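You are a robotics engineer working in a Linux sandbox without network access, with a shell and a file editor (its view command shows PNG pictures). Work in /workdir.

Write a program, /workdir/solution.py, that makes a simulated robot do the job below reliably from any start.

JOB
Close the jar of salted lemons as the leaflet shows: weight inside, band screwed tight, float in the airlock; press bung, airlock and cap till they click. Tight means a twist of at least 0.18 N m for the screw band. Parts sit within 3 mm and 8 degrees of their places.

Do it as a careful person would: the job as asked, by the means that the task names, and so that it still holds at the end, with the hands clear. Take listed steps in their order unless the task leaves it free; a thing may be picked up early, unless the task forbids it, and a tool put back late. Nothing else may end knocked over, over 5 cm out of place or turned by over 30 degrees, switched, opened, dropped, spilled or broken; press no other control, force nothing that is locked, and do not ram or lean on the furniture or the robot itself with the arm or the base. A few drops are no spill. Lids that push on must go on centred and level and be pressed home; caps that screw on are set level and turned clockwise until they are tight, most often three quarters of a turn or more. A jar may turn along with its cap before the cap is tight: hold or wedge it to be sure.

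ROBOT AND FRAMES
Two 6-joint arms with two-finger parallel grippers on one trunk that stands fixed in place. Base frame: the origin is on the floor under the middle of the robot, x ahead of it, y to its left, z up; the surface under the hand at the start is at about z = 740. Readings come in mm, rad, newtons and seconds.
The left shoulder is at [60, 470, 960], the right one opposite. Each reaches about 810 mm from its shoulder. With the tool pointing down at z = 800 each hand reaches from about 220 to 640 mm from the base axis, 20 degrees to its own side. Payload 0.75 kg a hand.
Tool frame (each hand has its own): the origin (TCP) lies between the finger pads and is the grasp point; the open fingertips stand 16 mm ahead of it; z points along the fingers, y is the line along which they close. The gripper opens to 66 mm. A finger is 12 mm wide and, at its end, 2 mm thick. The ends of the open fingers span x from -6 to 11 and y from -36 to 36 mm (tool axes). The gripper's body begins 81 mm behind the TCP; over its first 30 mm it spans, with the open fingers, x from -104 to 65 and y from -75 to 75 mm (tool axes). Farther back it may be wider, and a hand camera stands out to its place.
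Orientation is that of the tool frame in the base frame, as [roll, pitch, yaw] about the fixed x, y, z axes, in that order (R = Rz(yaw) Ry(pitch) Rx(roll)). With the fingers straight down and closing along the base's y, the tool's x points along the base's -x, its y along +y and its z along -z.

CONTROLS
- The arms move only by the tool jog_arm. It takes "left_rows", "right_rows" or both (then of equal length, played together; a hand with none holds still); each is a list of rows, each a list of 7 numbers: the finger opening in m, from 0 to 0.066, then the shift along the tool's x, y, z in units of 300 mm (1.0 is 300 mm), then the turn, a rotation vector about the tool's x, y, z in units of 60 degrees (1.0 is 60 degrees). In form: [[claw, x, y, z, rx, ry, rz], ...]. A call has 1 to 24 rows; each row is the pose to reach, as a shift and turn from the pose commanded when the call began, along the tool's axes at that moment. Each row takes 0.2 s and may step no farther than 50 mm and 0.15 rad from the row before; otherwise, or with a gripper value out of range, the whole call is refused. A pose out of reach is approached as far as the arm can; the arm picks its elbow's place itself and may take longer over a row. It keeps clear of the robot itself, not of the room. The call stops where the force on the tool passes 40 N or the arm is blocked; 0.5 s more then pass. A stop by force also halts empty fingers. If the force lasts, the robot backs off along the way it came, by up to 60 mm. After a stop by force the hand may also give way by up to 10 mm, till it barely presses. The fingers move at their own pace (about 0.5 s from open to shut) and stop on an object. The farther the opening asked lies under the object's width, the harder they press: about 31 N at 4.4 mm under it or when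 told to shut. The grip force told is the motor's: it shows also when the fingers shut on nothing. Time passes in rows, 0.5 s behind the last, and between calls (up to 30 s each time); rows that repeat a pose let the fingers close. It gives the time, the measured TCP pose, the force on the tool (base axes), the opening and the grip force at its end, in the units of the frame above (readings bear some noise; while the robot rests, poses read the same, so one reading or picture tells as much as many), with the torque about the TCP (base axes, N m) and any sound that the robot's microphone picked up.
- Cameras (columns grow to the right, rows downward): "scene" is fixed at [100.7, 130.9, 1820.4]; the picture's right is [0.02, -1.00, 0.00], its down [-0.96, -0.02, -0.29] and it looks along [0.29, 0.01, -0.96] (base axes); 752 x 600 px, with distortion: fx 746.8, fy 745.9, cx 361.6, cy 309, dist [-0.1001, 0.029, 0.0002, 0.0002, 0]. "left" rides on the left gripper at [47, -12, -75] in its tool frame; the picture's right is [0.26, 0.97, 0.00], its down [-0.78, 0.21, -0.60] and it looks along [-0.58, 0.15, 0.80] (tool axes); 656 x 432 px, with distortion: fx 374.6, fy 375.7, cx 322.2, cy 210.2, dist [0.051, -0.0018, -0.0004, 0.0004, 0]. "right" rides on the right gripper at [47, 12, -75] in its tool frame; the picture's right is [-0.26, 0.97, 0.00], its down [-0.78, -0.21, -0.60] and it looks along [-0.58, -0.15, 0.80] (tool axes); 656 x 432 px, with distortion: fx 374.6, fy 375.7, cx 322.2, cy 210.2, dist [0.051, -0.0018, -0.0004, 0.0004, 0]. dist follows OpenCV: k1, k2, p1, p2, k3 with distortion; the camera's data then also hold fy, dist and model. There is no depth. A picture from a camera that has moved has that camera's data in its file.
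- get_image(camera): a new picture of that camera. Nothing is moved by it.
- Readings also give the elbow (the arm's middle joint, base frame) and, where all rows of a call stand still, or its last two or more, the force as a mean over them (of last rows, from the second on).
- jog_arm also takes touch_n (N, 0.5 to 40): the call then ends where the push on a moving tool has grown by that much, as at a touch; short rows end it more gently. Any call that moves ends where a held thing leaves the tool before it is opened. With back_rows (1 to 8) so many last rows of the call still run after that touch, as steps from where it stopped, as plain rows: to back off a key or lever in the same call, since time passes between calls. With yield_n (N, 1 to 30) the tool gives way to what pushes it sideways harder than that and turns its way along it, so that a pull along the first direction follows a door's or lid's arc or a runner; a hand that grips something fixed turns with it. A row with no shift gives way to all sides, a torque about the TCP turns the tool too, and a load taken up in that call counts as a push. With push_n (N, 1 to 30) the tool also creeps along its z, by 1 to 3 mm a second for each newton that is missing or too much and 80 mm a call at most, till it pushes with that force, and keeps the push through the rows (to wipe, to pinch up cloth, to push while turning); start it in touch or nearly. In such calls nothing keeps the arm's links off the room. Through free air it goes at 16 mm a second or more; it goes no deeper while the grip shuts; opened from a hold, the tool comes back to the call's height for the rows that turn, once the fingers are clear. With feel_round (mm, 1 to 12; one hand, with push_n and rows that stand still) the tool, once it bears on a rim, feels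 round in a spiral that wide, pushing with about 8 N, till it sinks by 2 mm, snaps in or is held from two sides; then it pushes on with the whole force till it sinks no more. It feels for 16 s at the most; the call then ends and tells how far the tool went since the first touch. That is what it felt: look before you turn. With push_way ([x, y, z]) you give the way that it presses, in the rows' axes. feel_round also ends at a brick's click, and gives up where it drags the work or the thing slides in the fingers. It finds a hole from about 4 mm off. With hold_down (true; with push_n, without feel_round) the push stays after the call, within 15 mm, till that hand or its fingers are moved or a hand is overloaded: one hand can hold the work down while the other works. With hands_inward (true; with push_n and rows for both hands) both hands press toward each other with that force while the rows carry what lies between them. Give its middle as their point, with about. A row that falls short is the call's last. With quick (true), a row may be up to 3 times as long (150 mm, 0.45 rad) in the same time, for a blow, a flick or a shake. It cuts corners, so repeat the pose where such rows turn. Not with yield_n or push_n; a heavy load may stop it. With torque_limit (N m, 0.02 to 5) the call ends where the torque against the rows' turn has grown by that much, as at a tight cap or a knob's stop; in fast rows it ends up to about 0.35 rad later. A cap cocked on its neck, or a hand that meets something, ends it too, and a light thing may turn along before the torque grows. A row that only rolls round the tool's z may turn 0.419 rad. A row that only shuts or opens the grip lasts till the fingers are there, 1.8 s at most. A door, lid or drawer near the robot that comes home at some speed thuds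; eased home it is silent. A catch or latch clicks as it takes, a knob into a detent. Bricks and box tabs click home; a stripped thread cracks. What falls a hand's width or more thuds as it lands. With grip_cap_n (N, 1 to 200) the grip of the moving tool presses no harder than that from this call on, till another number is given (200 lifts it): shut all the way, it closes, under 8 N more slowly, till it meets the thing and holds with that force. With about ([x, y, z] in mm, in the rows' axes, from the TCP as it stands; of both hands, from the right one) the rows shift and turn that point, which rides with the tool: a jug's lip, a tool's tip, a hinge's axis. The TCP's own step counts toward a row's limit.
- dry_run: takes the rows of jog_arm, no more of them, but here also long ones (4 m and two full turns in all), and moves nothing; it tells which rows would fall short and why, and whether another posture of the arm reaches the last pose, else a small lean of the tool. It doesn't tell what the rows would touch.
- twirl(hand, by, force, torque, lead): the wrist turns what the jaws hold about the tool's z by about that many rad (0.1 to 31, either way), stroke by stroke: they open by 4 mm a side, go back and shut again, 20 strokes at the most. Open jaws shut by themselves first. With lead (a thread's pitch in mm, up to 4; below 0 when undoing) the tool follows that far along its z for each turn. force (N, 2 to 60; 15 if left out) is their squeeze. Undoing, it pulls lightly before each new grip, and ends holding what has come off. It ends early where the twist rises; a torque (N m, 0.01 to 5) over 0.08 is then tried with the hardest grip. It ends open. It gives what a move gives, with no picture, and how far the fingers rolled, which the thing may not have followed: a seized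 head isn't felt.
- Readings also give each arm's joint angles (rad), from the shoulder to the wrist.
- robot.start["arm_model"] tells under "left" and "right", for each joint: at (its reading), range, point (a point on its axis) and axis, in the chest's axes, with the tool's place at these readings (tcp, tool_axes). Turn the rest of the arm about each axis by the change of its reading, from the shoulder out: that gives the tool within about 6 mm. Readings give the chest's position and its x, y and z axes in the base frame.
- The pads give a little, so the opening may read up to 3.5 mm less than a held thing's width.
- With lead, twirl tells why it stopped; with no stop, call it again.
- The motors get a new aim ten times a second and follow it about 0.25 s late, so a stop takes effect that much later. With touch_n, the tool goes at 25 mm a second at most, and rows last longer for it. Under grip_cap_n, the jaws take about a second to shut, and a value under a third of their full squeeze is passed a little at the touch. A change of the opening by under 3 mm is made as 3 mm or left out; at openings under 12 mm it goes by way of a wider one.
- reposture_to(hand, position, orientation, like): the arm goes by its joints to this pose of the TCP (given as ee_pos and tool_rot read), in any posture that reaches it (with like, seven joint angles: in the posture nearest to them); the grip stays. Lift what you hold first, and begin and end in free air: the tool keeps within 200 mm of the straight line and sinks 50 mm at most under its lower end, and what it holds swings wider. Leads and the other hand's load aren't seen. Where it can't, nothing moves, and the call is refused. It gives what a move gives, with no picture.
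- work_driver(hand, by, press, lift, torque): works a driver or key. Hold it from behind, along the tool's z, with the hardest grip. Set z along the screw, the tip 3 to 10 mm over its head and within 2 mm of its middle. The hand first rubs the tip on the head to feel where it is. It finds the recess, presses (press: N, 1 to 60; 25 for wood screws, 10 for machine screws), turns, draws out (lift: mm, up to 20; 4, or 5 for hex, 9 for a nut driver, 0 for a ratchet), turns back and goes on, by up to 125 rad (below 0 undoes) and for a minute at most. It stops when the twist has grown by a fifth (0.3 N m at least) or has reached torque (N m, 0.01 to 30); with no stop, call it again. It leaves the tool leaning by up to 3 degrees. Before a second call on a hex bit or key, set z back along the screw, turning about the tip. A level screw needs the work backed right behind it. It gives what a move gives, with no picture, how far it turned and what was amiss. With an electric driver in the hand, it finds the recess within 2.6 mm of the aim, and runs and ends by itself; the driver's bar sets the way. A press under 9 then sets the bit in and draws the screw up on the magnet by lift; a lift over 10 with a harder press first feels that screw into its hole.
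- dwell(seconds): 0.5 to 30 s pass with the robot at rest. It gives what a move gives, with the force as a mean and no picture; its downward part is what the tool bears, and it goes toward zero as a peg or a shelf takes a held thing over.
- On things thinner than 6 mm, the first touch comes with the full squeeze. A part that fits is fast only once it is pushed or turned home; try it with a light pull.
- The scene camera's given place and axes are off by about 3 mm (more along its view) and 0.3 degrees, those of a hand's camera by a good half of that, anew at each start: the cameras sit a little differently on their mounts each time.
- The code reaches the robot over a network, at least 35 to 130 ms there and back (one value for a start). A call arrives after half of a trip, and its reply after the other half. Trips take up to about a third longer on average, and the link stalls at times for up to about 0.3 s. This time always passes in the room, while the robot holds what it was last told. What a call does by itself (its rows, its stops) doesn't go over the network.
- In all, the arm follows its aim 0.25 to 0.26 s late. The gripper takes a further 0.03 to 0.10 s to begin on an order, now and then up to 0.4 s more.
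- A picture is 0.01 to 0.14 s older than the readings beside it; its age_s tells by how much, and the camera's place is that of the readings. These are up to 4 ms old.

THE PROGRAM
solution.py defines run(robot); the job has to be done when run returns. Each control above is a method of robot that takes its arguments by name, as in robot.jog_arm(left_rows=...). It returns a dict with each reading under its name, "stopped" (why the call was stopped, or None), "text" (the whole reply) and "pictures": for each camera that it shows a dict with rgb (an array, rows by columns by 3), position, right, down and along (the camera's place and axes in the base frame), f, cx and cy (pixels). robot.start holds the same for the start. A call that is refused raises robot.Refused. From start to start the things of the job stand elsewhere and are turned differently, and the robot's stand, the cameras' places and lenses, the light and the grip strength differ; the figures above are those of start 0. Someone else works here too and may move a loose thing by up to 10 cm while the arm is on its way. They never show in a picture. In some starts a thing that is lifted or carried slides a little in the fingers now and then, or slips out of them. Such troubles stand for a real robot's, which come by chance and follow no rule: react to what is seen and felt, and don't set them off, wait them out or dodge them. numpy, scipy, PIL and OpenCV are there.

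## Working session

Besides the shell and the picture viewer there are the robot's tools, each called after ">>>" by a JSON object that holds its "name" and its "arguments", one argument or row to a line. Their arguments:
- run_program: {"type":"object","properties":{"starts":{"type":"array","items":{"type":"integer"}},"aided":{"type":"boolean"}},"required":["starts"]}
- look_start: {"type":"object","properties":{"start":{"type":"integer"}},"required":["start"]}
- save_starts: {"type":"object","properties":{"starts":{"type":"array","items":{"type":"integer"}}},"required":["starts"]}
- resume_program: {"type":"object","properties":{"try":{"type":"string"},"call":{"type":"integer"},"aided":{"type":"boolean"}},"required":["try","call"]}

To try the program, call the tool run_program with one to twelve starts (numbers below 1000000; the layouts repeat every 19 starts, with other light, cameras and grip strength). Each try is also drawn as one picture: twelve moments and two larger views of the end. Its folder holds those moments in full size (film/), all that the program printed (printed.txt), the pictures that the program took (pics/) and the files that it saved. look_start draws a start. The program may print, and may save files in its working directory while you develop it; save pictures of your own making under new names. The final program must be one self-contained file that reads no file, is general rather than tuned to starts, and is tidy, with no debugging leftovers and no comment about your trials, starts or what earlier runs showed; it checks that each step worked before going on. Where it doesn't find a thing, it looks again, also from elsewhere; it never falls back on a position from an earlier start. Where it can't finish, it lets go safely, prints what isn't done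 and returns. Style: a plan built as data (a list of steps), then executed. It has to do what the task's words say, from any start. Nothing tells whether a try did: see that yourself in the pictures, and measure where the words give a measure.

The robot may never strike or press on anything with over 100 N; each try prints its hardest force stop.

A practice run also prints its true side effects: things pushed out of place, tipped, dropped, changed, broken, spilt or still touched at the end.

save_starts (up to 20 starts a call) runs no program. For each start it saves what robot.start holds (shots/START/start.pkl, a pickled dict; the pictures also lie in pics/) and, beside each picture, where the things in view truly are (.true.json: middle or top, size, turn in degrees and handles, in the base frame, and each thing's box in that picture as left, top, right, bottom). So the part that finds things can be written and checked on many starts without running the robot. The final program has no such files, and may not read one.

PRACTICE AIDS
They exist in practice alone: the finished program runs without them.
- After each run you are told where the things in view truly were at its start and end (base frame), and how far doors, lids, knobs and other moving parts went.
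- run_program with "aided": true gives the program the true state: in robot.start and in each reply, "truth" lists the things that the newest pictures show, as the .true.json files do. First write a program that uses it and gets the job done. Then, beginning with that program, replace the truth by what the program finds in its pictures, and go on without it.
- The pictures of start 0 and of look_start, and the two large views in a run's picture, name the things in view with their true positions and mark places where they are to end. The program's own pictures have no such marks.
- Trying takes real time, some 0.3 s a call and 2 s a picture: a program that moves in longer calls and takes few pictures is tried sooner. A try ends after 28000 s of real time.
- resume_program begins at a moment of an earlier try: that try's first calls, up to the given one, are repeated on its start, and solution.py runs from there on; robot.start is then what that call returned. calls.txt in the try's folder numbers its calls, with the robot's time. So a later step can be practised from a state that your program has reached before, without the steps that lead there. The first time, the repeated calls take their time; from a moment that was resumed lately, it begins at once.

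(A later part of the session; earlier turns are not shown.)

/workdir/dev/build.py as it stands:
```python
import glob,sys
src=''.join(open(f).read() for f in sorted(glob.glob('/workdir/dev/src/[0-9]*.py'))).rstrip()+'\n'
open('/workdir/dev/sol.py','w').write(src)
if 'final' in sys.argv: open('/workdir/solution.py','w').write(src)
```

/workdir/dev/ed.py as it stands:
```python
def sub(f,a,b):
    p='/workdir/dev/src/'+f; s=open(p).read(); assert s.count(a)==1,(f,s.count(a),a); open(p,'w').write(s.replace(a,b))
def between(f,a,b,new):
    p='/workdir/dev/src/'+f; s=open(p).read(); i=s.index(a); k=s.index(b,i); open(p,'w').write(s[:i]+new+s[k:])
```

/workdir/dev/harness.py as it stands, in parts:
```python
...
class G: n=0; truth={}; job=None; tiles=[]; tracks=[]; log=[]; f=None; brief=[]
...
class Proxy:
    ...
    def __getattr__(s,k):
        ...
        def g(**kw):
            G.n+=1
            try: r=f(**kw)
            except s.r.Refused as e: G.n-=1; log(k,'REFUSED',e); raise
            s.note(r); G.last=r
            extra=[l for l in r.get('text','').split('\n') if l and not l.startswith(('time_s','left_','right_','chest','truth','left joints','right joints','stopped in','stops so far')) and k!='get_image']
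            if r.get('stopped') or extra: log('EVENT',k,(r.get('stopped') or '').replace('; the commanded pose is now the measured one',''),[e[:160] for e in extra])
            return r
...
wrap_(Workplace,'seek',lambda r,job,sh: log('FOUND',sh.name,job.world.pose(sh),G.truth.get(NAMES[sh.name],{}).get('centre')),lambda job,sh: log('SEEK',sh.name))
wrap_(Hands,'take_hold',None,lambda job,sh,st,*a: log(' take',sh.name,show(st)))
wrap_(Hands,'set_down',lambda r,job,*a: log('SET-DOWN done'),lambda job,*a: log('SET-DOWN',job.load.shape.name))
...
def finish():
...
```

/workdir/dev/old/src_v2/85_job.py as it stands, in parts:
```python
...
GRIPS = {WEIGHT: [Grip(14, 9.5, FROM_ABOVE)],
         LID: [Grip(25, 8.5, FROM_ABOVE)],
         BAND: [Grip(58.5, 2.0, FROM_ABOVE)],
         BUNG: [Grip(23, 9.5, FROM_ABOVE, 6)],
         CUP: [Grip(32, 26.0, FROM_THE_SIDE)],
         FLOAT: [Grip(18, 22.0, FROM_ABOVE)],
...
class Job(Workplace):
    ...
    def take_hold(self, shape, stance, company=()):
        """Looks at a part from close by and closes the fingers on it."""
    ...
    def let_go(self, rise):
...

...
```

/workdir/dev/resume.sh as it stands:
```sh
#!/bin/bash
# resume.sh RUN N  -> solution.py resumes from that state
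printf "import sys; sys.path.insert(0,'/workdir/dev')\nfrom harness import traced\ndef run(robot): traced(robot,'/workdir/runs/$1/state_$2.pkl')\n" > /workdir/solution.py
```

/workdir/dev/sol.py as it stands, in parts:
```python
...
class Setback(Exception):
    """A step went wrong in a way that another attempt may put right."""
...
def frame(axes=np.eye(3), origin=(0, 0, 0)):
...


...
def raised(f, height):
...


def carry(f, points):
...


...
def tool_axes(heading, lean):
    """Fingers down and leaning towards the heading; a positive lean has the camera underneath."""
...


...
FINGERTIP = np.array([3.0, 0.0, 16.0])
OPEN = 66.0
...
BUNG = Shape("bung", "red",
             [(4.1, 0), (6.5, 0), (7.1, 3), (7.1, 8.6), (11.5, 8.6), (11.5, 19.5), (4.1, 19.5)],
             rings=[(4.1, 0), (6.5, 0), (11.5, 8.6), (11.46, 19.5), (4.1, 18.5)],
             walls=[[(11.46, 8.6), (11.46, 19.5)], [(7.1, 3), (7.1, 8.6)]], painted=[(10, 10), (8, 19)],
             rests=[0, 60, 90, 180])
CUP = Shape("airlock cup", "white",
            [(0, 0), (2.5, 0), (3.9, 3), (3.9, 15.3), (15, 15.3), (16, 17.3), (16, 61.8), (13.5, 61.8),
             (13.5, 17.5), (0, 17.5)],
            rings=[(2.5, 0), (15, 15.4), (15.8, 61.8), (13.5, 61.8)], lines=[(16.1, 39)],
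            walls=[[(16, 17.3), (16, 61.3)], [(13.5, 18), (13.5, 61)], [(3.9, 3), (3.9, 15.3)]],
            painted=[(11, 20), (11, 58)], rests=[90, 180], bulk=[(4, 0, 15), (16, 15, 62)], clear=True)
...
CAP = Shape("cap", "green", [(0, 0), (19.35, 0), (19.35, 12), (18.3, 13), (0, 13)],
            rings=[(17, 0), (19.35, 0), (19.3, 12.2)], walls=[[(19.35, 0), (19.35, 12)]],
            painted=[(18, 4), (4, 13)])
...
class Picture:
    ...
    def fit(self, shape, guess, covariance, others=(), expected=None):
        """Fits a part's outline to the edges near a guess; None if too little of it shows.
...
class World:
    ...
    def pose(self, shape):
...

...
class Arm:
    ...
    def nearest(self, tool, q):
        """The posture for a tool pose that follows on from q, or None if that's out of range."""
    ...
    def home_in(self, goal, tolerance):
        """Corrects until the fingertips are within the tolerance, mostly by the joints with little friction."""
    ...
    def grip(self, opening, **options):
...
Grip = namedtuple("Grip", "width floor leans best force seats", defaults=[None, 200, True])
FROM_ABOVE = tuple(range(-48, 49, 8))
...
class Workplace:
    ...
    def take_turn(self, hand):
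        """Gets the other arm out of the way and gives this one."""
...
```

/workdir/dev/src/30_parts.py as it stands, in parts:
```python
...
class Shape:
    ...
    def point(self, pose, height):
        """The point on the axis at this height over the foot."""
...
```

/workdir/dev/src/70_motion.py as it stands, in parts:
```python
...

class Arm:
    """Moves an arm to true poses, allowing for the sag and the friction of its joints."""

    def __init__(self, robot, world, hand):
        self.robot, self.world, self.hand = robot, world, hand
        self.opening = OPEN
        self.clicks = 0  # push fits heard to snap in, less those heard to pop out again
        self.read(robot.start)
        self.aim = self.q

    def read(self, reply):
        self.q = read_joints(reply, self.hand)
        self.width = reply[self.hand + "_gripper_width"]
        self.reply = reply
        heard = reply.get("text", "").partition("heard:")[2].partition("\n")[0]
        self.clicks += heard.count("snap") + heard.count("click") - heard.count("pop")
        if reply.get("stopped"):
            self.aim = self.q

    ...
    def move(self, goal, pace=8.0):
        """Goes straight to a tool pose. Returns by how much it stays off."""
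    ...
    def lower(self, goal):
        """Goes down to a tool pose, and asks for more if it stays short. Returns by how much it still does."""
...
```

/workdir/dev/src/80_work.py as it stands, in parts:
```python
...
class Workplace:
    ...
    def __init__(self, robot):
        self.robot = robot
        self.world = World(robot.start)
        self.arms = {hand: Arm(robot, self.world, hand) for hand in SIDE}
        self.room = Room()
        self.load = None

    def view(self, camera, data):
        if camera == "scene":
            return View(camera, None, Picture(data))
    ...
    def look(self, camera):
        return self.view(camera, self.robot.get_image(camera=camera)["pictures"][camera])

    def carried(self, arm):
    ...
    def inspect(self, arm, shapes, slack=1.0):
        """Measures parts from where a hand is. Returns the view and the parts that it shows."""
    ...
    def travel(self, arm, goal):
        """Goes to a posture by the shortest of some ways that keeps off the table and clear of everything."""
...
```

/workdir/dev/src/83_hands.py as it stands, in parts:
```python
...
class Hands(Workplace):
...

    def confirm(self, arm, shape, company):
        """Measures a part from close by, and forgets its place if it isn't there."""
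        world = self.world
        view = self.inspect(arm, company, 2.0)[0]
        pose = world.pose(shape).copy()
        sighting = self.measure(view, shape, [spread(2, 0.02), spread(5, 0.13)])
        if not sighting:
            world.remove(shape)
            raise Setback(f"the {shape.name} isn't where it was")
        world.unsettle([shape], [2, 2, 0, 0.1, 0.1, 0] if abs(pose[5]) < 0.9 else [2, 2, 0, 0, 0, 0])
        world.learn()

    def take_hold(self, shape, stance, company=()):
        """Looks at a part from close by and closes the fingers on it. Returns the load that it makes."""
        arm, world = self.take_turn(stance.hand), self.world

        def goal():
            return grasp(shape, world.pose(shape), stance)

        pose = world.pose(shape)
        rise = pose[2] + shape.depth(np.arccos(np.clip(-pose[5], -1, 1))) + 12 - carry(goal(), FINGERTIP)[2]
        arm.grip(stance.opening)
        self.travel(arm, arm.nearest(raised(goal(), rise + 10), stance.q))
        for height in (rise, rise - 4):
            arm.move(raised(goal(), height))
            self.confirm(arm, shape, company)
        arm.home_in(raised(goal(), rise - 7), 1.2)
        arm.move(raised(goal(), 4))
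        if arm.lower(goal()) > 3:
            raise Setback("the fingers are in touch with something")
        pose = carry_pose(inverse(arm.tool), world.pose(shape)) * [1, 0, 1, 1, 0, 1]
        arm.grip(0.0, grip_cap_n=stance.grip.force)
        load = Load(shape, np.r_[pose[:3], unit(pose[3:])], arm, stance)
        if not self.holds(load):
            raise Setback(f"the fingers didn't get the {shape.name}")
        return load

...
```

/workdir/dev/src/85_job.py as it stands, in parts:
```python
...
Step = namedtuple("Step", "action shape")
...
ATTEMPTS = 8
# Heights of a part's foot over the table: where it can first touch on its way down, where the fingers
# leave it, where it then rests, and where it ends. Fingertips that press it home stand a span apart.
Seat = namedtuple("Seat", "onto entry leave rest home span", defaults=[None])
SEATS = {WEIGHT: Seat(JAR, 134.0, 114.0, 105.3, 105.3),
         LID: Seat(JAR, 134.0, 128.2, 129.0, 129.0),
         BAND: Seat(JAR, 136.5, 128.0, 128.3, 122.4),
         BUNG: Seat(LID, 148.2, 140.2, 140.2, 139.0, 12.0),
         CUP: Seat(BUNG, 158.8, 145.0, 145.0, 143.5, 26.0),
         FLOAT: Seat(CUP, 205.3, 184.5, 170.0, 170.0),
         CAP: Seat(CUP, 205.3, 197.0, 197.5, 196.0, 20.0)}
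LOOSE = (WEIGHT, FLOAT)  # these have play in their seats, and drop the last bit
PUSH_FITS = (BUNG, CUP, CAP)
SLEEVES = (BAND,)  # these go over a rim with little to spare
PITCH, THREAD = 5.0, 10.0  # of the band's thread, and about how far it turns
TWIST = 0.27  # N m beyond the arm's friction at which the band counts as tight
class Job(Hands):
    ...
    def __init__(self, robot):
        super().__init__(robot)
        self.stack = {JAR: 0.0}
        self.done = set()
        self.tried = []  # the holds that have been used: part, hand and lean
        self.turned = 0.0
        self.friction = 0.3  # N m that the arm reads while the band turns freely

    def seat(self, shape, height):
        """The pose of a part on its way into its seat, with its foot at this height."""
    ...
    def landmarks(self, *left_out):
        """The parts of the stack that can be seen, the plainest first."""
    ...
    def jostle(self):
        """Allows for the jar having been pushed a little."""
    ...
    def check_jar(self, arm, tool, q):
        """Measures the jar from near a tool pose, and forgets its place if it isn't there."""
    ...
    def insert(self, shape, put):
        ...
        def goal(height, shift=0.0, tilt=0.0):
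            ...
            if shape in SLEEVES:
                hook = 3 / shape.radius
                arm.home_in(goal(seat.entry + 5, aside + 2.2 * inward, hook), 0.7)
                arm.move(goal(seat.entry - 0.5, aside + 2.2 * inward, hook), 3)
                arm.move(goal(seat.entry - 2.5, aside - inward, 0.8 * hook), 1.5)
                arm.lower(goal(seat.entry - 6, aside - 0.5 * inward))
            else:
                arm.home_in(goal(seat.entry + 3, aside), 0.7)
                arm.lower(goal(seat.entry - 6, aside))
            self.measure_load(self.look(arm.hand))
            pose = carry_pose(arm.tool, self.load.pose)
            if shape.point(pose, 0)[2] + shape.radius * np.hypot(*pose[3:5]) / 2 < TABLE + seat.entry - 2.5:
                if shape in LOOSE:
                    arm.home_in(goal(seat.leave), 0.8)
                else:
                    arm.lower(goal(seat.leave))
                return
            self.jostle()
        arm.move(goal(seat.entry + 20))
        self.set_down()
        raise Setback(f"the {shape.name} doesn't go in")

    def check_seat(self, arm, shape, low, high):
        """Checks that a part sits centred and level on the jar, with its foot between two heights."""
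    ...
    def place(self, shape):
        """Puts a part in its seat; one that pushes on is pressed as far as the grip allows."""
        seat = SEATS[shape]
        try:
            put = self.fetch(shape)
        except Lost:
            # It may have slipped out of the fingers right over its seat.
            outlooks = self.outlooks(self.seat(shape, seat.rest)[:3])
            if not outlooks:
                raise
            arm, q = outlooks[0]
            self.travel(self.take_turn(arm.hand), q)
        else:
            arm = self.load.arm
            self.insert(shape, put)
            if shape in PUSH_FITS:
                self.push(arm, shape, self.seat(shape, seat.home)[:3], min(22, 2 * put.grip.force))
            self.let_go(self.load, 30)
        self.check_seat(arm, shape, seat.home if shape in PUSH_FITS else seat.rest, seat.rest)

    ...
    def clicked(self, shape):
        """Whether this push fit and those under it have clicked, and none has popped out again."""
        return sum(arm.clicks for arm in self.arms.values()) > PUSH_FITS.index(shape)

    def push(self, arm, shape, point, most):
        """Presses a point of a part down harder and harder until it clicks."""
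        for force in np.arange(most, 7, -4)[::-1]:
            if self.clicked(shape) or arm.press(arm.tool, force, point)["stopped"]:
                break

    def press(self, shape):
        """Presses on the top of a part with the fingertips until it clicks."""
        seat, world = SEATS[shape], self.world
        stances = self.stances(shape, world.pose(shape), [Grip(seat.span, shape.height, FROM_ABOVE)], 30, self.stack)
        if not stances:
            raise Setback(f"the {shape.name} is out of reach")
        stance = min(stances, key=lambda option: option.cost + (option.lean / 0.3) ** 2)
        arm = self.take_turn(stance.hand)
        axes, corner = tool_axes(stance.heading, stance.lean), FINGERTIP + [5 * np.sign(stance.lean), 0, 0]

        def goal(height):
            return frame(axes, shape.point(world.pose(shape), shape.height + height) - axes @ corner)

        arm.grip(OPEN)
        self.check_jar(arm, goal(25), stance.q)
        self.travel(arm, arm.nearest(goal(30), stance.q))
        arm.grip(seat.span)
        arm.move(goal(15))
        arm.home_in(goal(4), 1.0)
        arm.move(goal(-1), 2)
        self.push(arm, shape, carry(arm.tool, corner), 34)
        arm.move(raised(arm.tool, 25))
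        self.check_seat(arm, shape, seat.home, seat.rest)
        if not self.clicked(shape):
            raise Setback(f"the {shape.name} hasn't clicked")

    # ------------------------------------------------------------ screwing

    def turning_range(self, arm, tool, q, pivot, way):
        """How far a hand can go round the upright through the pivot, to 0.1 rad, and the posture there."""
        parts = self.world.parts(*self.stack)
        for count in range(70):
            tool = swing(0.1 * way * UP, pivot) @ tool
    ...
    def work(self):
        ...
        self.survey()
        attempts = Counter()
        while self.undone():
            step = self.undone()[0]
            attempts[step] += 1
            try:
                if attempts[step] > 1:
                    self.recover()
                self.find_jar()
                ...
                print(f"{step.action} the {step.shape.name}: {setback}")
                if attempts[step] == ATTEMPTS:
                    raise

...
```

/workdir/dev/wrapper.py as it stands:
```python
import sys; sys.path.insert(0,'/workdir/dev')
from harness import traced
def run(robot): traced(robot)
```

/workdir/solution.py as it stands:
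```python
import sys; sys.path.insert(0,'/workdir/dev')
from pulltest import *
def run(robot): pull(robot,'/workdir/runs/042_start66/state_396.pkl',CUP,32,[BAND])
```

```bash
cd /workdir/dev && python - <<'E'
from ed import *
sub('70_motion.py','''class Arm:
    """Moves an arm to true poses, allowing for the sag and the friction of its joints."""

    def __init__(self, robot, world, hand):
        self.robot, self.world, self.hand = robot, world, hand
        self.opening = OPEN
        self.clicks = 0  # push fits heard to snap in, less those heard to pop out again
''','''def clicks_in(reply):
    """The push fits that were heard to snap in, less those heard to pop out again."""
    heard = reply.get("text", "").partition("heard:")[2].partition("\\n")[0]
    return heard.count("snap") + heard.count("click") - heard.count("pop")


class Arm:
    """Moves an arm to true poses, allowing for the sag and the friction of its joints."""

    def __init__(self, robot, world, hand):
        self.robot, self.world, self.hand = robot, world, hand
        self.opening, self.clicks = OPEN, 0
''')
between('70_motion.py','        heard = reply.get("text", "").partition("heard:")[2].partition("\\n")[0]\n        self.clicks','        if reply.get("stopped")','        self.clicks += clicks_in(reply)\n')
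sub('85_job.py','''CAP: Seat(CUP, 205.3, 197.0, 197.5, 196.0, 20.0)}''','''CAP: Seat(CUP, 205.3, 200.3, 197.5, 196.0, 20.0)}''')
sub('85_job.py','''arm.lower(goal(seat.entry - 6, aside))''','''arm.lower(goal(max(seat.entry - 6, seat.leave), aside))''')
sub('85_job.py','''                else:
                    arm.lower(goal(seat.leave))''','''                elif seat.leave < seat.entry - 6:
                    arm.lower(goal(seat.leave))''')
sub('85_job.py','''            if shape in PUSH_FITS:
                self.push''','''            if shape in PLUGS:
                self.push''')
sub('85_job.py','''PUSH_FITS = (BUNG, CUP, CAP)
''','''PUSH_FITS = (BUNG, CUP, CAP)
PLUGS = (BUNG, CUP)  # these are pushed in while they are still held straight
''')
sub('85_job.py','''"""Puts a part in its seat; one that pushes on is pressed as far as the grip allows."""''','''"""Puts a part in its seat."""''')
between('85_job.py','    def press(self, shape):','        seat, world = SEATS','''    def ease(self, shape):
        """Lifts the top part a little, so that a fit under it that has popped out can take again."""
        stances = self.stances(shape, self.world.pose(shape), GRIPS[shape][:1], 30, self.stack)
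        if stances:
            load = self.take_hold(shape, min(stances, key=effort), self.landmarks(shape))
            load.arm.move(raised(load.arm.tool, 4))
            self.let_go(load, 30)
            self.jostle()

    def press(self, fit):
        """Presses on the top of the stack with the fingertips until a push fit clicks."""
        shape = [shape for shape in PUSH_FITS if shape in self.stack][-1]
        if self.attempts[Step("press", fit)] % 2 == 0:
            self.ease(shape)
''')
sub('85_job.py','''        self.push(arm, shape, carry(arm.tool, corner), 34)''','''        self.push(arm, shape, carry(arm.tool, corner), 34)''')
sub('85_job.py','''        if not self.clicked(shape):
            raise Setback(f"the {shape.name} hasn't clicked")''','''        if not self.clicked(fit):
            raise Setback(f"the {fit.name} hasn't clicked")''')
sub('85_job.py','''        self.done = set()
''','''        self.done, self.attempts = set(), Counter()
''')
sub('85_job.py','''        attempts = Counter()
        while''','''        while''')
sub('85_job.py','            attempts[step] += 1','            self.attempts[step] += 1')
sub('85_job.py','if attempts[step] > 1','if self.attempts[step] > 1')
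sub('85_job.py','if attempts[step] == ATTEMPTS','if self.attempts[step] >= ATTEMPTS')
E
python build.py; sed -i "s/ and k!='get_image'\]/ and (k!='get_image' or 'heard' in l)]/" harness.py; ./resume.sh 042_start66 434
```

```text
(no output)
```

>>> {"name": "resume_program", "arguments": {
  "try": "runs/042_start66",
  "call": 434,
  "aided": true
}}

```text
start 66: the program ran to its end; ended at 862 s after 244 calls; force stops 7, the hardest at 40 N; side effects: none; picture: runs/045_start66/film.png
truly, at the start (base frame, mm): lemon jar middle [342.0, -125.0, 807.0], turned 157.0 degrees; brown weight middle [455.0, 24.0, 751.0], turned 157.0 degrees; white jar lid middle [596.0, -295.0, 750.0], turned -75.0 degrees; orange float middle [438.0, -191.0, 756.0], turned -62.0 degrees; screw band middle [327.0, 22.0, 749.0], turned 150.0 degrees; red bung middle [395.0, 224.0, 750.0], turned -39.0 degrees; airlock cup middle [308.0, 130.0, 756.0], turned 127.0 degrees; green airlock cap middle [348.0, 113.0, 746.0], turned 171.0 degrees; airlock drainer middle [480.0, 230.0, 754.0], turned -90.0 degrees; leaflet middle [644.0, 33.0, 873.0], turned -95.0 degrees
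truly, at the end (base frame, mm): lemon jar middle [342.0, -125.0, 807.0], turned 157.0 degrees; white jar lid middle [342.0, -125.0, 879.0], turned -154.0 degrees; screw band middle [342.0, -125.0, 872.0], turned -165.0 degrees; red bung middle [342.0, -125.0, 889.0], turned -175.0 degrees; airlock cup middle [342.0, -125.0, 915.0], turned 79.0 degrees; green airlock cap middle [342.0, -125.0, 943.0], turned 161.0 degrees; airlock drainer middle [480.0, 230.0, 754.0], turned -90.0 degrees; green pizza box lid flap middle [280.0, -745.0, 741.0], turned to 0.0 degrees (shut 90.0, open 0.0)
truly, parts that move: green pizza box lid flap turns from 90 (shut) to 0 (open) degrees: 0 at the start, 0 to 0 on the way, 0 at the end
#456 press the cap: the cap hasn't clicked
#496 press the cap: the cap hasn't clicked
#519 press the cap: the cap hasn't clicked
#556 press the cap: the cap hasn't clicked
#578 press the cap: the cap hasn't clicked
#615 press the cap: the cap hasn't clicked
#637 press the cap: the cap hasn't clicked
#676 press the cap: the cap hasn't clicked
#676 Giving up: the cap hasn't clicked
#678 Not done: press the cap
```

```bash
cd /workdir && sed -n '/#456 !!/,/#496 !!/p' runs/045_start66/trace.txt | cut -c1-150 | grep -v "see \|travel"; python - <<'E'
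import pickle,numpy as np
np.set_printoptions(precision=1,suppress=True)
for e in pickle.load(open('/workdir/runs/042_start66/log.pkl','rb')):
    if 420<e['n']<430: print(e['n'],e['F'],e['M'],e['w'])
E
```

```text
#456 !! press the cap: the cap hasn't clicked
#457     move z311.1 off [0.6 0.4 0.3] F [-6.7 -8.4 -6.8]
#457 STEP press cap
#457  take cap right c0.0 w38 lean 8 head 50 open 54 q[ 0.9  0.2  1.6 -0.   1.2  0. ]
#460     move z220.7 off [ 0.4  0.6 -0.9] F [1.6 1.3 6.1]
#462     move z216.6 off [-0.   0.4  0.1] F [-0.4  1.9  5.7]
#464     move z213.6 off [ 0.5  0.1 -0.2] F [-0.2  0.5  5.2]
#465     move z203.0 off [ 1.  -0.   2.2] F [0.5 1.1 4.7]
#466     move z199.0 off [-0.4 -1.1 -3.7] F [-4.4 -5.4  0.4]
#466     lower short -3.7
#467   grip width 37.8
#468 TRUE-MOVE red bung [342.0, -125.0, 889.0] -> [342.0, -124.0, 894.0]
#468 TRUE-MOVE airlock cup [342.0, -125.0, 915.0] -> [342.0, -124.0, 919.0]
#468 TRUE-MOVE green airlock cap [342.0, -125.0, 943.0] -> [342.0, -124.0, 947.0]
#468     move z199.2 off [0.5 0.5 0.1] F [ 0.   0.  -6.8]
#469     move z199.3 off [-0.  -0.   0.6] F [ 0.7  1.3 -5.8]
#471     move z230.2 off [ 0.1  0.5 -0.8] F [ 1.8  1.2 -8. ]
#473     move z251.0 off [-0.   0.6  0.2] F [ 0.9  1.4 -7.6]
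#475     move z232.7 off [-1.6 -0.4  0.1] F [0.5 0.2 5.4]
#477     move z229.6 off [0.2 0.4 0.2] F [0.5 0.8 6.2]
#481     move z223.5 off [-0.1 -0.1  1.6] F [0.2 1.6 6. ]
#482     move z212.5 off [-0.9 -1.  -0.2] F [0.2 1.  5.6]
#484     move z212.5 off [-0.1  0.2 -0.2] F [ 0.1  0.3 -6.1]
#485     move z207.5 off [-0.1  0.3  4.6] F [7.2 8.8 0.9]
#486     press 10 dz -3.7 F [-1.5 -3.   2.6]
#487     press 14 dz -0.2 F [ 2.3  3.1 11.9]
#488     press 18 dz -0.2 F [-4.6 -4.5 12.2]
#489     press 22 dz 0.0 F [ 6.3  8.2 24.7]
#490     press 26 dz -1.1 F [-1.9 -2.1 22. ]
#491     press 30 dz -0.1 F [-0.6 -1.1 27. ]
#492     press 34 dz -0.0 F [ 6.5  8.4 37.4]
#493     move z231.7 off [ 0.1 -0.3  0. ] F [ 2.1  1.8 -7. ]
#496 SEAT cap height 195.4 aside 0.3 tilt 0.6 [342.0, -125.0, 943.0]
#496 !! press the cap: the cap hasn't clicked
421 [0.9, 0.7, 5.3] [-0.2, 0.28, -0.04] 37.8
423 [1.5, 2.1, 4.7] [-0.29, 0.2, -0.03] 37.8
424 [-0.9, -1.3, 5.0] [0.43, -0.2, -0.06] 37.8
425 [1.0, 1.2, 11.6] [0.2, -0.22, 0.01] 37.8
426 [4.7, 6.0, 17.2] [0.25, -0.09, -0.01] 37.8
427 [4.0, 4.2, 20.8] [0.36, -0.18, -0.02] 37.8
428 [-1.1, -0.9, 6.0] [0.23, -0.34, 0.03] 37.8
429 [0.4, 0.3, -0.3] [0.04, -0.16, 0.02] 46.5
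```

```bash
cd /workdir && grep "TRUE-MOVE\|EVENT\|!!" runs/045_start66/trace.txt | cut -c1-130; for r in 042_start60 042_start61 036_start58 038_start57 038_start59 038_start65 038_start74; do echo $r; sed -n '/ put cap/,$p' runs/$r/trace.txt | grep "press\|heard\|lower\|TRUE" | cut -c1-100; done
```

```text
#452 EVENT jog_arm stopped in row 5 (right hand): the force on the tool passed its limit at 40 N (the readings are from after the 
#456 !! press the cap: the cap hasn't clicked
#468 TRUE-MOVE red bung [342.0, -125.0, 889.0] -> [342.0, -124.0, 894.0]
#468 TRUE-MOVE airlock cup [342.0, -125.0, 915.0] -> [342.0, -124.0, 919.0]
#468 TRUE-MOVE green airlock cap [342.0, -125.0, 943.0] -> [342.0, -124.0, 947.0]
#496 !! press the cap: the cap hasn't clicked
#515 EVENT jog_arm stopped in row 7 (right hand): the force on the tool passed its limit at 40 N (the readings are from after the 
#519 !! press the cap: the cap hasn't clicked
#531 TRUE-MOVE airlock cup [341.0, -125.0, 915.0] -> [341.0, -124.0, 919.0]
#552 EVENT jog_arm stopped in row 5 (right hand): the force on the tool passed its limit at 40 N (the readings are from after the 
#556 !! press the cap: the cap hasn't clicked
#574 EVENT jog_arm stopped in row 6 (right hand): the force on the tool passed its limit at 40 N (the readings are from after the 
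#578 !! press the cap: the cap hasn't clicked
#590 TRUE-MOVE red bung [342.0, -124.0, 889.0] -> [342.0, -124.0, 893.0]
#590 TRUE-MOVE airlock cup [342.0, -124.0, 915.0] -> [342.0, -124.0, 919.0]
#590 TRUE-MOVE green airlock cap [341.0, -124.0, 943.0] -> [341.0, -124.0, 947.0]
#611 EVENT jog_arm stopped in row 7 (right hand): the force on the tool passed its limit at 40 N (the readings are from after the 
#615 !! press the cap: the cap hasn't clicked
#633 EVENT jog_arm stopped in row 5 (right hand): the force on the tool passed its limit at 40 N (the readings are from after the 
#637 !! press the cap: the cap hasn't clicked
#672 EVENT jog_arm stopped in row 6 (right hand): the force on the tool passed its limit at 40 N (the readings are from after the 
#676 !! press the cap: the cap hasn't clicked
#676 !! Giving up: the cap hasn't clicked
#678 !! Not done: press the cap
042_start60
#422     lower short -1.9
#424     lower short -0.4
#425     press 10 dz -0.3 F [-4.6 -6.8  4.4]
#426 EVENT jog_arm  ['heard: snap, pop']
#426     press 14 dz -1.2 F [ 4.   5.4 13. ]
#427 EVENT jog_arm  ['heard: snap']
#427     press 18 dz -0.0 F [ 0.5  2.6 16.8]
042_start61
#426     lower short -2.2
#428     lower short -0.4
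#429 EVENT jog_arm  ['heard: snap']
#429     press 10 dz -0.7 F [-1.6 -1.7  5.9]
#430 EVENT jog_arm  ['heard: pop']
#431 EVENT jog_arm  ['heard: snap']
036_start58
#646     lower short -0.8
#648     lower short -0.2
#649     press 10 dz -0.6 F [-0.6 -0.6  8.8]
#650 EVENT jog_arm  ['heard: snap, pop']
#650     press 14 dz -1.2 F [ 4.   3.1 10.6]
038_start57
#414     lower short 1.4
#416     lower short -0.6
#417     press 10 dz -0.3 F [ 0.6 -0.2  6.7]
#418 EVENT jog_arm  ['heard: snap']
#418     press 14 dz -0.8 F [ 4.3 -4.  14.5]
#420 EVENT jog_arm  ['heard: pop']
038_start59
#496     lower short -1.5
#498     lower short -0.2
#499     press 10 dz -1.4 F [-0.1 -0.4  6.5]
#500 EVENT jog_arm  ['heard: snap, pop']
#500     press 14 dz -1.1 F [ 7.2 -4.9 14.6]
#502 EVENT jog_arm  ['heard: snap']
038_start65
#501     lower short -2.3
#503     lower short -1.2
#504     press 10 dz -0.3 F [1.3 2.  6.5]
#505 EVENT jog_arm  ['heard: snap']
#505     press 14 dz -0.6 F [ 8.6  9.4 13.8]
038_start74
#471     lower short -2.9
#473     lower short -0.7
#474 EVENT jog_arm  ['heard: snap']
#474     press 10 dz -1.1 F [1.6 0.6 6.2]
#475 EVENT jog_arm  ['heard: pop']
#476 EVENT jog_arm  ['heard: snap']
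```

```bash
cd /workdir && cat > dev/pulltest.py <<'E'
from harness import *
def zs(): return [G.truth[k]['centre'][2] for k in ('red bung','airlock cup','green airlock cap')]
def pull(robot,state,shape,floor,company):
    robot=Proxy(robot); job,_=load(state,robot); robot.start=pickle.load(open('/workdir/shots/0/start.pkl','rb'))
    st=min(job.stances(shape,job.world.pose(shape),GRIPS[shape][:1],40,job.stack),key=effort)
    st=st._replace(grip=st.grip._replace(floor=floor,force=200))
    job.take_turn(st.hand)
    load_=job.take_hold(shape,st,company); arm=load_.arm; t=arm.tool
    print(G.truth['red bung'],zs())
    for h in (7,14):
        arm.move(raised(t,h)); print(zs()); arm.move(raised(t,3),2); arm.move(raised(t,1),2); print(zs())
        for f in (6,14,22,30,34):
            arm.press(arm.tool,f,t[:3,3]); r=arm.reply
            print(f,'dz %.1f'%(arm.tool-t)[2,3],r[arm.hand+'_ft_force'],r['text'].partition('heard')[2][:20].split('\n')[0],zs())
        arm.move(arm.tool)
    finish()
E
printf "import sys; sys.path.insert(0,'/workdir/dev')\nfrom pulltest import *\ndef run(robot): pull(robot,'/workdir/runs/042_start66/state_434.pkl',CAP,3,[CUP])\n" > solution.py
```

```text
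(no output)
```

>>> {"name": "resume_program", "arguments": {
  "try": "runs/042_start66",
  "call": 434,
  "aided": true
}}

```text
start 66: the program ran to its end; ended at 573 s after 29 calls; force stops 0; side effects: fj cap is still touched; picture: runs/046_start66/film.png
truly, at the start (base frame, mm): lemon jar middle [342.0, -125.0, 807.0], turned 157.0 degrees; brown weight middle [455.0, 24.0, 751.0], turned 157.0 degrees; white jar lid middle [596.0, -295.0, 750.0], turned -75.0 degrees; orange float middle [438.0, -191.0, 756.0], turned -62.0 degrees; screw band middle [327.0, 22.0, 749.0], turned 150.0 degrees; red bung middle [395.0, 224.0, 750.0], turned -39.0 degrees; airlock cup middle [308.0, 130.0, 756.0], turned 127.0 degrees; green airlock cap middle [348.0, 113.0, 746.0], turned 171.0 degrees; airlock drainer middle [480.0, 230.0, 754.0], turned -90.0 degrees; leaflet middle [644.0, 33.0, 873.0], turned -95.0 degrees
truly, at the end (base frame, mm): lemon jar middle [346.0, -119.0, 811.0], turned 157.0 degrees; white jar lid middle [350.0, -114.0, 882.0], turned -154.0 degrees; screw band middle [349.0, -115.0, 875.0], turned -165.0 degrees; red bung middle [353.0, -111.0, 901.0], turned 162.0 degrees; airlock cup middle [339.0, -128.0, 914.0], turned 93.0 degrees; green airlock cap middle [324.0, -147.0, 927.0], turned 148.0 degrees; leaflet middle [644.0, 33.0, 873.0], turned -95.0 degrees; airlock drainer middle [480.0, 230.0, 754.0], turned -90.0 degrees
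{'name': 'red bung', 'centre': [342.0, -125.0, 890.0], 'size': [23.0, 22.0, 21.0], 'yaw': -175.0, 'tilt': 0, 'foot_top_z': [879.0, 900.0]} [890.0, 915.0, 943.0]
[897.0, 923.0, 950.0]
[891.0, 917.0, 944.0]
6 dz 1.0 [6.0, 7.6, 7.8]  [891.0, 916.0, 944.0]
14 dz 0.8 [2.2, 2.6, 12.6]  [891.0, 916.0, 944.0]
22 dz 0.4 [1.5, 1.1, 19.9]  [890.0, 916.0, 943.0]
30 dz -1.7 [5.4, 5.9, 29.3]  [890.0, 915.0, 943.0]
34 dz -3.4 [7.4, 10.0, 36.0]  [890.0, 915.0, 943.0]
[907.0, 933.0, 960.0]
[899.0, 925.0, 952.0]
6 dz 6.3 [-3.2, -4.5, 1.3]  [899.0, 925.0, 952.0]
14 dz 5.8 [2.1, 1.4, 13.4]  [899.0, 925.0, 952.0]
22 dz 5.4 [1.5, 1.7, 21.0]  [899.0, 924.0, 952.0]
30 dz 2.5 [1.4, 1.2, 28.8]  [899.0, 924.0, 951.0]
34 dz -28.0 [-4.2, -5.0, 5.3]  [902.0, 914.0, 927.0]
```

```bash
cd /workdir && sed -i 's/for h in (7,14):/for h in (0,6):/; s/for f in (6,14,22,30,34):/for f in (14,22,26,30):/; s/; arm.move(raised(t,3),2); arm.move(raised(t,1),2); print(zs())/; arm.move(raised(t,h\/4),2); print(zs())/; s/arm.press(arm.tool,f,t\[:3,3\])/arm.press(arm.tool,f,job.world.pose(shape)[:3])/' dev/pulltest.py
printf "import sys; sys.path.insert(0,'/workdir/dev')\nfrom pulltest import *\ndef run(robot): pull(robot,'/workdir/runs/042_start66/state_434.pkl',CUP,22,[BAND])\n" > solution.py
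```

```text
(no output)
```

>>> {"name": "resume_program", "arguments": {
  "try": "runs/042_start66",
  "call": 434,
  "aided": true
}}

```text
start 66: the program crashed; ended at 538 s after 7 calls; force stops 0; side effects: none; picture: runs/047_start66/film.png
truly, at the start (base frame, mm): lemon jar middle [342.0, -125.0, 807.0], turned 157.0 degrees; brown weight middle [455.0, 24.0, 751.0], turned 157.0 degrees; white jar lid middle [596.0, -295.0, 750.0], turned -75.0 degrees; orange float middle [438.0, -191.0, 756.0], turned -62.0 degrees; screw band middle [327.0, 22.0, 749.0], turned 150.0 degrees; red bung middle [395.0, 224.0, 750.0], turned -39.0 degrees; airlock cup middle [308.0, 130.0, 756.0], turned 127.0 degrees; green airlock cap middle [348.0, 113.0, 746.0], turned 171.0 degrees; airlock drainer middle [480.0, 230.0, 754.0], turned -90.0 degrees; leaflet middle [644.0, 33.0, 873.0], turned -95.0 degrees
truly, at the end (base frame, mm): lemon jar middle [342.0, -124.0, 807.0], turned 157.0 degrees; white jar lid middle [342.0, -125.0, 879.0], turned -154.0 degrees; screw band middle [342.0, -124.0, 872.0], turned -165.0 degrees; red bung middle [342.0, -125.0, 889.0], turned -175.0 degrees; airlock cup middle [342.0, -125.0, 915.0], turned 79.0 degrees; green airlock cap middle [342.0, -125.0, 943.0], turned 160.0 degrees; leaflet middle [644.0, 33.0, 873.0], turned -95.0 degrees; airlock drainer middle [480.0, 230.0, 754.0], turned -90.0 degrees
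Traceback (most recent call last):
  File "solution.py", line 3, in run
    def run(robot): pull(robot,'/workdir/runs/042_start66/state_434.pkl',CUP,22,[BAND])
                    ~~~~^^^^^^^^^^^^^^^^^^^^^^^^^^^^^^^^^^^^^^^^^^^^^^^^^^^^^^^^^^^^^^^
  File "/workdir/dev/pulltest.py", line 8, in pull
    load_=job.take_hold(shape,st,company); arm=load_.arm; t=arm.tool
  File "/workdir/dev/harness.py", line 35, in g
    r=f(*a,**k)
  File "/workdir/dev/sol.py", line 1364, in take_hold
    self.confirm(arm, shape, company)
    ~~~~~~~~~~~~^^^^^^^^^^^^^^^^^^^^^
  File "/workdir/dev/sol.py", line 1347, in confirm
    raise Setback(f"the {shape.name} isn't where it was")
sol.Setback: the airlock cup isn't where it was
```

```bash
cd /workdir && sed -i 's/    job.take_turn(st.hand)/    job.take_turn(st.hand); job.confirm=lambda arm,sh,c: job.inspect(arm,c,2.0)/' dev/pulltest.py
```

```text
(no output)
```

>>> {"name": "resume_program", "arguments": {
  "try": "runs/042_start66",
  "call": 434,
  "aided": true
}}

```text
start 66: the program ran to its end; ended at 566 s after 27 calls; force stops 0; side effects: fj airlock is still touched; picture: runs/048_start66/film.png
truly, at the start (base frame, mm): lemon jar middle [342.0, -125.0, 807.0], turned 157.0 degrees; brown weight middle [455.0, 24.0, 751.0], turned 157.0 degrees; white jar lid middle [596.0, -295.0, 750.0], turned -75.0 degrees; orange float middle [438.0, -191.0, 756.0], turned -62.0 degrees; screw band middle [327.0, 22.0, 749.0], turned 150.0 degrees; red bung middle [395.0, 224.0, 750.0], turned -39.0 degrees; airlock cup middle [308.0, 130.0, 756.0], turned 127.0 degrees; green airlock cap middle [348.0, 113.0, 746.0], turned 171.0 degrees; airlock drainer middle [480.0, 230.0, 754.0], turned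 -90.0 degrees; leaflet middle [644.0, 33.0, 873.0], turned -95.0 degrees
truly, at the end (base frame, mm): lemon jar middle [342.0, -125.0, 807.0], turned 158.0 degrees; white jar lid middle [342.0, -125.0, 879.0], turned -154.0 degrees; orange float middle [343.0, -124.0, 926.0], turned -24.0 degrees; screw band middle [342.0, -125.0, 872.0], turned -164.0 degrees; red bung middle [342.0, -125.0, 890.0], turned -175.0 degrees; airlock cup middle [342.0, -125.0, 915.0], turned 79.0 degrees; green airlock cap middle [342.0, -125.0, 943.0], turned 161.0 degrees; leaflet middle [644.0, 33.0, 873.0], turned -95.0 degrees; airlock drainer middle [480.0, 230.0, 754.0], turned -90.0 degrees
{'name': 'red bung', 'centre': [342.0, -125.0, 890.0], 'size': [23.0, 22.0, 21.0], 'yaw': -175.0, 'tilt': 1, 'foot_top_z': [879.0, 900.0]} [890.0, 915.0, 943.0]
[890.0, 916.0, 943.0]
[891.0, 916.0, 944.0]
14 dz 0.9 [9.4, 4.9, 13.0]  [891.0, 916.0, 944.0]
22 dz -0.3 [0.7, 1.0, 21.4] : snap [890.0, 915.0, 943.0]
26 dz -0.0 [5.0, 2.2, 27.7]  [890.0, 915.0, 943.0]
30 dz -0.2 [7.1, 1.2, 30.2]  [890.0, 915.0, 943.0]
[893.0, 918.0, 946.0]
[892.0, 918.0, 945.0]
14 dz 0.4 [9.2, 4.0, 13.0]  [891.0, 916.0, 944.0]
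22 dz -0.4 [4.4, 1.2, 22.4] : snap [890.0, 915.0, 943.0]
26 dz -0.4 [5.6, 0.9, 28.1]  [890.0, 915.0, 943.0]
30 dz -0.9 [6.5, 1.5, 32.1]  [890.0, 915.0, 943.0]
```

```bash
cd /workdir && grep -v "see \|travel" runs/048_start66/trace.txt | cut -c1-120 | tail -24; python - <<'E'
import pickle,numpy as np
np.set_printoptions(precision=1,suppress=True)
for e in pickle.load(open('/workdir/runs/048_start66/log.pkl','rb')):
    if 448<e['n']: print(e['n'],e['F'],e['M'],e['w'])
E
```

```text
#440     move z216.9 off [-1.  -0.7  0.4] F [1.9 1.3 5.5]
#442     move z213.0 off [-0.4 -0.2  0.1] F [-10.7  -6.3   2. ]
#444     move z210.0 off [-0.3  0.1  0.2] F [2.9 0.3 3.8]
#445     move z175.7 off [-0.9  0.2 -4.2] F [-5.9 -3.   3. ]
#446     move z171.7 off [-0.7 -0.1 -0.6] F [ 7.9  4.1 -5.3]
#446     lower short -0.6
#447   grip width 30.8
#448     move z171.5 off [ 0.  -0.   0.4] F [1.6 1.2 0.3]
#449     move z171.5 off [ 0.3 -0.2  1.4] F [-5.3 -3.2  4.4]
#450     press 14 dz -0.4 F [ 9.4  4.9 13. ]
#451 EVENT jog_arm  ['heard: snap']
#451     press 22 dz -1.2 F [ 0.7  1.  21.4]
#452     press 26 dz 0.2 F [ 5.   2.2 27.7]
#453     press 30 dz -0.2 F [ 7.1  1.2 30.2]
#454     move z170.9 off [-0.3 -0.2  0.2] F [ 0.2 -0.8  7.7]
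#455 EVENT jog_arm  ['heard: pop']
#455     move z177.5 off [ 0.2 -0.1 -3.3] F [-10.8  -5.3   0.4]
#456     move z173.0 off [0.4 0.1 0.6] F [15.1  7.1 -4.5]
#457     press 14 dz -1.8 F [ 9.2  4.  13. ]
#458 EVENT jog_arm  ['heard: snap']
#458     press 22 dz -0.8 F [ 4.4  1.2 22.4]
#459     press 26 dz 0.0 F [ 5.6  0.9 28.1]
#460     press 30 dz -0.5 F [ 6.5  1.5 32.1]
#461     move z170.1 off [-0.2 -0.4  0.4] F [-6.7 -3.2  7.1]
449 [-5.3, -3.2, 4.4] [0.0, 0.0, 0.02] 30.8
450 [9.4, 4.9, 13.0] [-0.03, 0.39, 0.33] 30.8
451 [0.7, 1.0, 21.4] [0.32, 0.49, 0.06] 30.8
452 [5.0, 2.2, 27.7] [0.59, 0.82, 0.16] 30.8
453 [7.1, 1.2, 30.2] [0.5, 0.86, 0.17] 30.8
454 [0.2, -0.8, 7.7] [-0.08, -0.23, -0.14] 30.8
455 [-10.8, -5.3, 0.4] [-0.13, -0.36, -0.17] 30.8
456 [15.1, 7.1, -4.5] [-0.08, 0.25, 0.3] 30.8
457 [9.2, 4.0, 13.0] [-0.01, 0.32, 0.31] 30.8
458 [4.4, 1.2, 22.4] [0.47, 0.7, 0.1] 30.8
459 [5.6, 0.9, 28.1] [0.5, 0.83, 0.13] 30.8
460 [6.5, 1.5, 32.1] [0.5, 0.81, 0.14] 30.8
461 [-6.7, -3.2, 7.1] [-0.12, -0.37, -0.17] 30.8
```

```bash
cd /workdir/dev && python - <<'E'
from ed import *
between('85_job.py','    def push(self, arm, shape, point, most):','    # ------------------------------------------------------------ screwing','''    def push(self, arm, fit, point, most=34):
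        """Presses down on a point harder and harder until a push fit clicks."""
        for force in np.arange(most, 7, -4)[::-1]:
            if self.clicked(fit) or arm.press(arm.tool, force, point)["stopped"]:
                break

    def stance_on_jar(self, shape, grips):
        stances = self.stances(shape, self.world.pose(shape), grips, 30, self.stack)
        if not stances:
            raise Setback(f"the {shape.name} is out of reach")
        return min(stances, key=effort)

    def press_by_cup(self, fit):
        """Holds the cup by its sides and presses it down, which takes the bung home too. Returns the arm."""
        load = self.take_hold(CUP, self.stance_on_jar(CUP, GRIPS[CUP][:1]), self.landmarks(), fixed=True)
        self.push(load.arm, fit, self.world.pose(CUP)[:3])
        self.let_go(load, 45)
        return load.arm

    def press_on_top(self, shape):
        """Presses on the top of a part with the fingertips. Returns the arm."""
        stance = self.stance_on_jar(shape, [Grip(SPANS[shape], shape.height, FROM_ABOVE, 0)])
        arm = self.take_turn(stance.hand)
        axes, corner = tool_axes(stance.heading, stance.lean), FINGERTIP + [5 * np.sign(stance.lean), 0, 0]

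        def goal(height):
            return frame(axes, shape.point(self.world.pose(shape), shape.height + height) - axes @ corner)

        arm.grip(OPEN)
        self.check_jar(arm, goal(25), stance.q)
        self.travel(arm, arm.nearest(goal(30), stance.q))
        arm.grip(SPANS[shape])
        arm.move(goal(15))
        arm.home_in(goal(4), 1.0)
        arm.move(goal(-1), 2)
        self.push(arm, shape, carry(arm.tool, corner))
        arm.move(raised(arm.tool, 25))
        return arm

    def press(self, fit):
        """Presses until a push fit has clicked. With the cap on, the missing click may be that of a lower fit."""
        top = [shape for shape in PUSH_FITS if shape in self.stack][-1]
        if top is CUP or (top is CAP and self.attempts[Step("press", fit)] % 2 == 0):
            arm = self.press_by_cup(top)
        else:
            arm = self.press_on_top(top)
        self.check_seat(arm, top, SEATS[top].home, SEATS[top].rest)
        if not self.clicked(fit):
            raise Setback(f"the {fit.name} hasn't clicked")

''')
sub('85_job.py','''and where it ends. Fingertips that press it home stand a span apart.
Seat = namedtuple("Seat", "onto entry leave rest home span", defaults=[None])''','''and where it ends.
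Seat = namedtuple("Seat", "onto entry leave rest home")''')
sub('85_job.py','140.2, 139.0, 12.0)','140.2, 139.0)')
sub('85_job.py','145.0, 143.5, 26.0)','145.0, 143.5)')
sub('85_job.py','197.5, 196.0, 20.0)}','197.5, 196.0)}\nSPANS = {BUNG: 12.0, CAP: 20.0}  # between the fingertips that press on top')
sub('83_hands.py','''    def confirm(self, arm, shape, company):
        """Measures a part from close by, and forgets its place if it isn't there."""
        world = self.world
        view = self.inspect(arm, company, 2.0)[0]
''','''    def confirm(self, arm, shape, company, fixed):
        """Measures a part from close by, or the company that it's fixed to. Forgets its place if it isn't there."""
        world = self.world
        view, seen = self.inspect(arm, company, 2.0)
        if fixed and seen:
            return
''')
sub('83_hands.py','def take_hold(self, shape, stance, company=()):','def take_hold(self, shape, stance, company=(), fixed=False):')
sub('83_hands.py','self.confirm(arm, shape, company)','self.confirm(arm, shape, company, fixed)')
sub('80_work.py','''        return self.view(camera, self.robot.get_image(camera=camera)["pictures"][camera])
''','''        reply = self.robot.get_image(camera=camera)
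        self.clicks += clicks_in(reply)
        return self.view(camera, reply["pictures"][camera])
''')
sub('80_work.py','''        self.load = None

''','''        self.load = None
        self.clicks = 0  # heard while the arms rest

''')
sub('85_job.py','return sum(arm.clicks for arm in self.arms.values()) >','return self.clicks + sum(arm.clicks for arm in self.arms.values()) >')
E
python build.py; ./resume.sh 042_start66 434
```

```text
(no output)
```

>>> {"name": "resume_program", "arguments": {
  "try": "runs/042_start66",
  "call": 434,
  "aided": true
}}

```text
start 66: the program ran to its end; ended at 563 s after 23 calls; force stops 1, the hardest at 40 N; side effects: none; picture: runs/049_start66/film.png
truly, at the start (base frame, mm): lemon jar middle [342.0, -125.0, 807.0], turned 157.0 degrees; brown weight middle [455.0, 24.0, 751.0], turned 157.0 degrees; white jar lid middle [596.0, -295.0, 750.0], turned -75.0 degrees; orange float middle [438.0, -191.0, 756.0], turned -62.0 degrees; screw band middle [327.0, 22.0, 749.0], turned 150.0 degrees; red bung middle [395.0, 224.0, 750.0], turned -39.0 degrees; airlock cup middle [308.0, 130.0, 756.0], turned 127.0 degrees; green airlock cap middle [348.0, 113.0, 746.0], turned 171.0 degrees; airlock drainer middle [480.0, 230.0, 754.0], turned -90.0 degrees; leaflet middle [644.0, 33.0, 873.0], turned -95.0 degrees
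truly, at the end (base frame, mm): lemon jar middle [342.0, -124.0, 807.0], turned 157.0 degrees; white jar lid middle [342.0, -125.0, 879.0], turned -154.0 degrees; screw band middle [342.0, -124.0, 872.0], turned -165.0 degrees; red bung middle [342.0, -125.0, 889.0], turned -175.0 degrees; airlock cup middle [342.0, -125.0, 915.0], turned 79.0 degrees; green airlock cap middle [342.0, -125.0, 943.0], turned 160.0 degrees; airlock drainer middle [480.0, 230.0, 754.0], turned -90.0 degrees
#456 press the cap: the cap hasn't clicked
#457  ~~~~~~~^^^^^^^
  File "/workdir/dev/sol.py", line 1843, in run
    task()
    ~~~~^^
  File "/workdir/dev/sol.py", line 1819, in work
    getattr(self, step.action)(step.shape)
    ~~~~~~~~~~~~~~~~~~~~~~~~~~^^^^^^^^^^^^
  File "/workdir/dev/harness.py", line 35, in g
    r=f(*a,**k)
  File "/workdir/dev/sol.py", line 1721, in press
    arm = self.press_by_cup(top)
  File "/workdir/dev/sol.py", line 1692, in press_by_cup
    load = self.take_hold(CUP, self.stance_on_jar(CUP, GRIPS[CUP][:1]), self.landmarks(), fixed=True)
  File "/workdir/dev/harness.py", line 34, in g
    if before: before(*a,**k)
               ~~~~~~^^^^^^^^
TypeError: <lambda>() got an unexpected keyword argument 'fixed'
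```

```bash
cd /workdir/dev && sed -i "s/lambda job,sh,st,\*a: log(' take'/lambda job,sh,st,*a,**k: log(' take'/" harness.py
```

```text
(no output)
```

>>> {"name": "resume_program", "arguments": {
  "try": "runs/042_start66",
  "call": 434,
  "aided": true
}}

```text
start 66: the program ran to its end; ended at 598 s after 46 calls; force stops 1, the hardest at 40 N; side effects: none; picture: runs/050_start66/film.png
truly, at the start (base frame, mm): lemon jar middle [342.0, -125.0, 807.0], turned 157.0 degrees; brown weight middle [455.0, 24.0, 751.0], turned 157.0 degrees; white jar lid middle [596.0, -295.0, 750.0], turned -75.0 degrees; orange float middle [438.0, -191.0, 756.0], turned -62.0 degrees; screw band middle [327.0, 22.0, 749.0], turned 150.0 degrees; red bung middle [395.0, 224.0, 750.0], turned -39.0 degrees; airlock cup middle [308.0, 130.0, 756.0], turned 127.0 degrees; green airlock cap middle [348.0, 113.0, 746.0], turned 171.0 degrees; airlock drainer middle [480.0, 230.0, 754.0], turned -90.0 degrees; leaflet middle [644.0, 33.0, 873.0], turned -95.0 degrees
truly, at the end (base frame, mm): lemon jar middle [342.0, -124.0, 807.0], turned 157.0 degrees; white jar lid middle [342.0, -125.0, 879.0], turned -154.0 degrees; screw band middle [342.0, -124.0, 872.0], turned -165.0 degrees; red bung middle [342.0, -125.0, 890.0], turned -176.0 degrees; airlock cup middle [342.0, -125.0, 915.0], turned 78.0 degrees; green airlock cap middle [342.0, -125.0, 943.0], turned 160.0 degrees; airlock drainer middle [480.0, 230.0, 754.0], turned -90.0 degrees; green pizza box lid flap middle [280.0, -745.0, 741.0], turned to 0.0 degrees (shut 90.0, open 0.0)
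truly, parts that move: green pizza box lid flap turns from 90 (shut) to 0 (open) degrees: 0 at the start, 0 to 0 on the way, 0 at the end
#456 press the cap: the cap hasn't clicked
```

```bash
cd /workdir && dev/sum.sh 050; cp dev/wrapper.py solution.py
```

```text
050_start66 p10 p14 p18 p22 p26 p30 FORCE#452 p34 S195.3/0.4/0.7 !#456the cap hasn't clicked! p10 p14 p18 snap p22 S194.6/0.3/0.7
```

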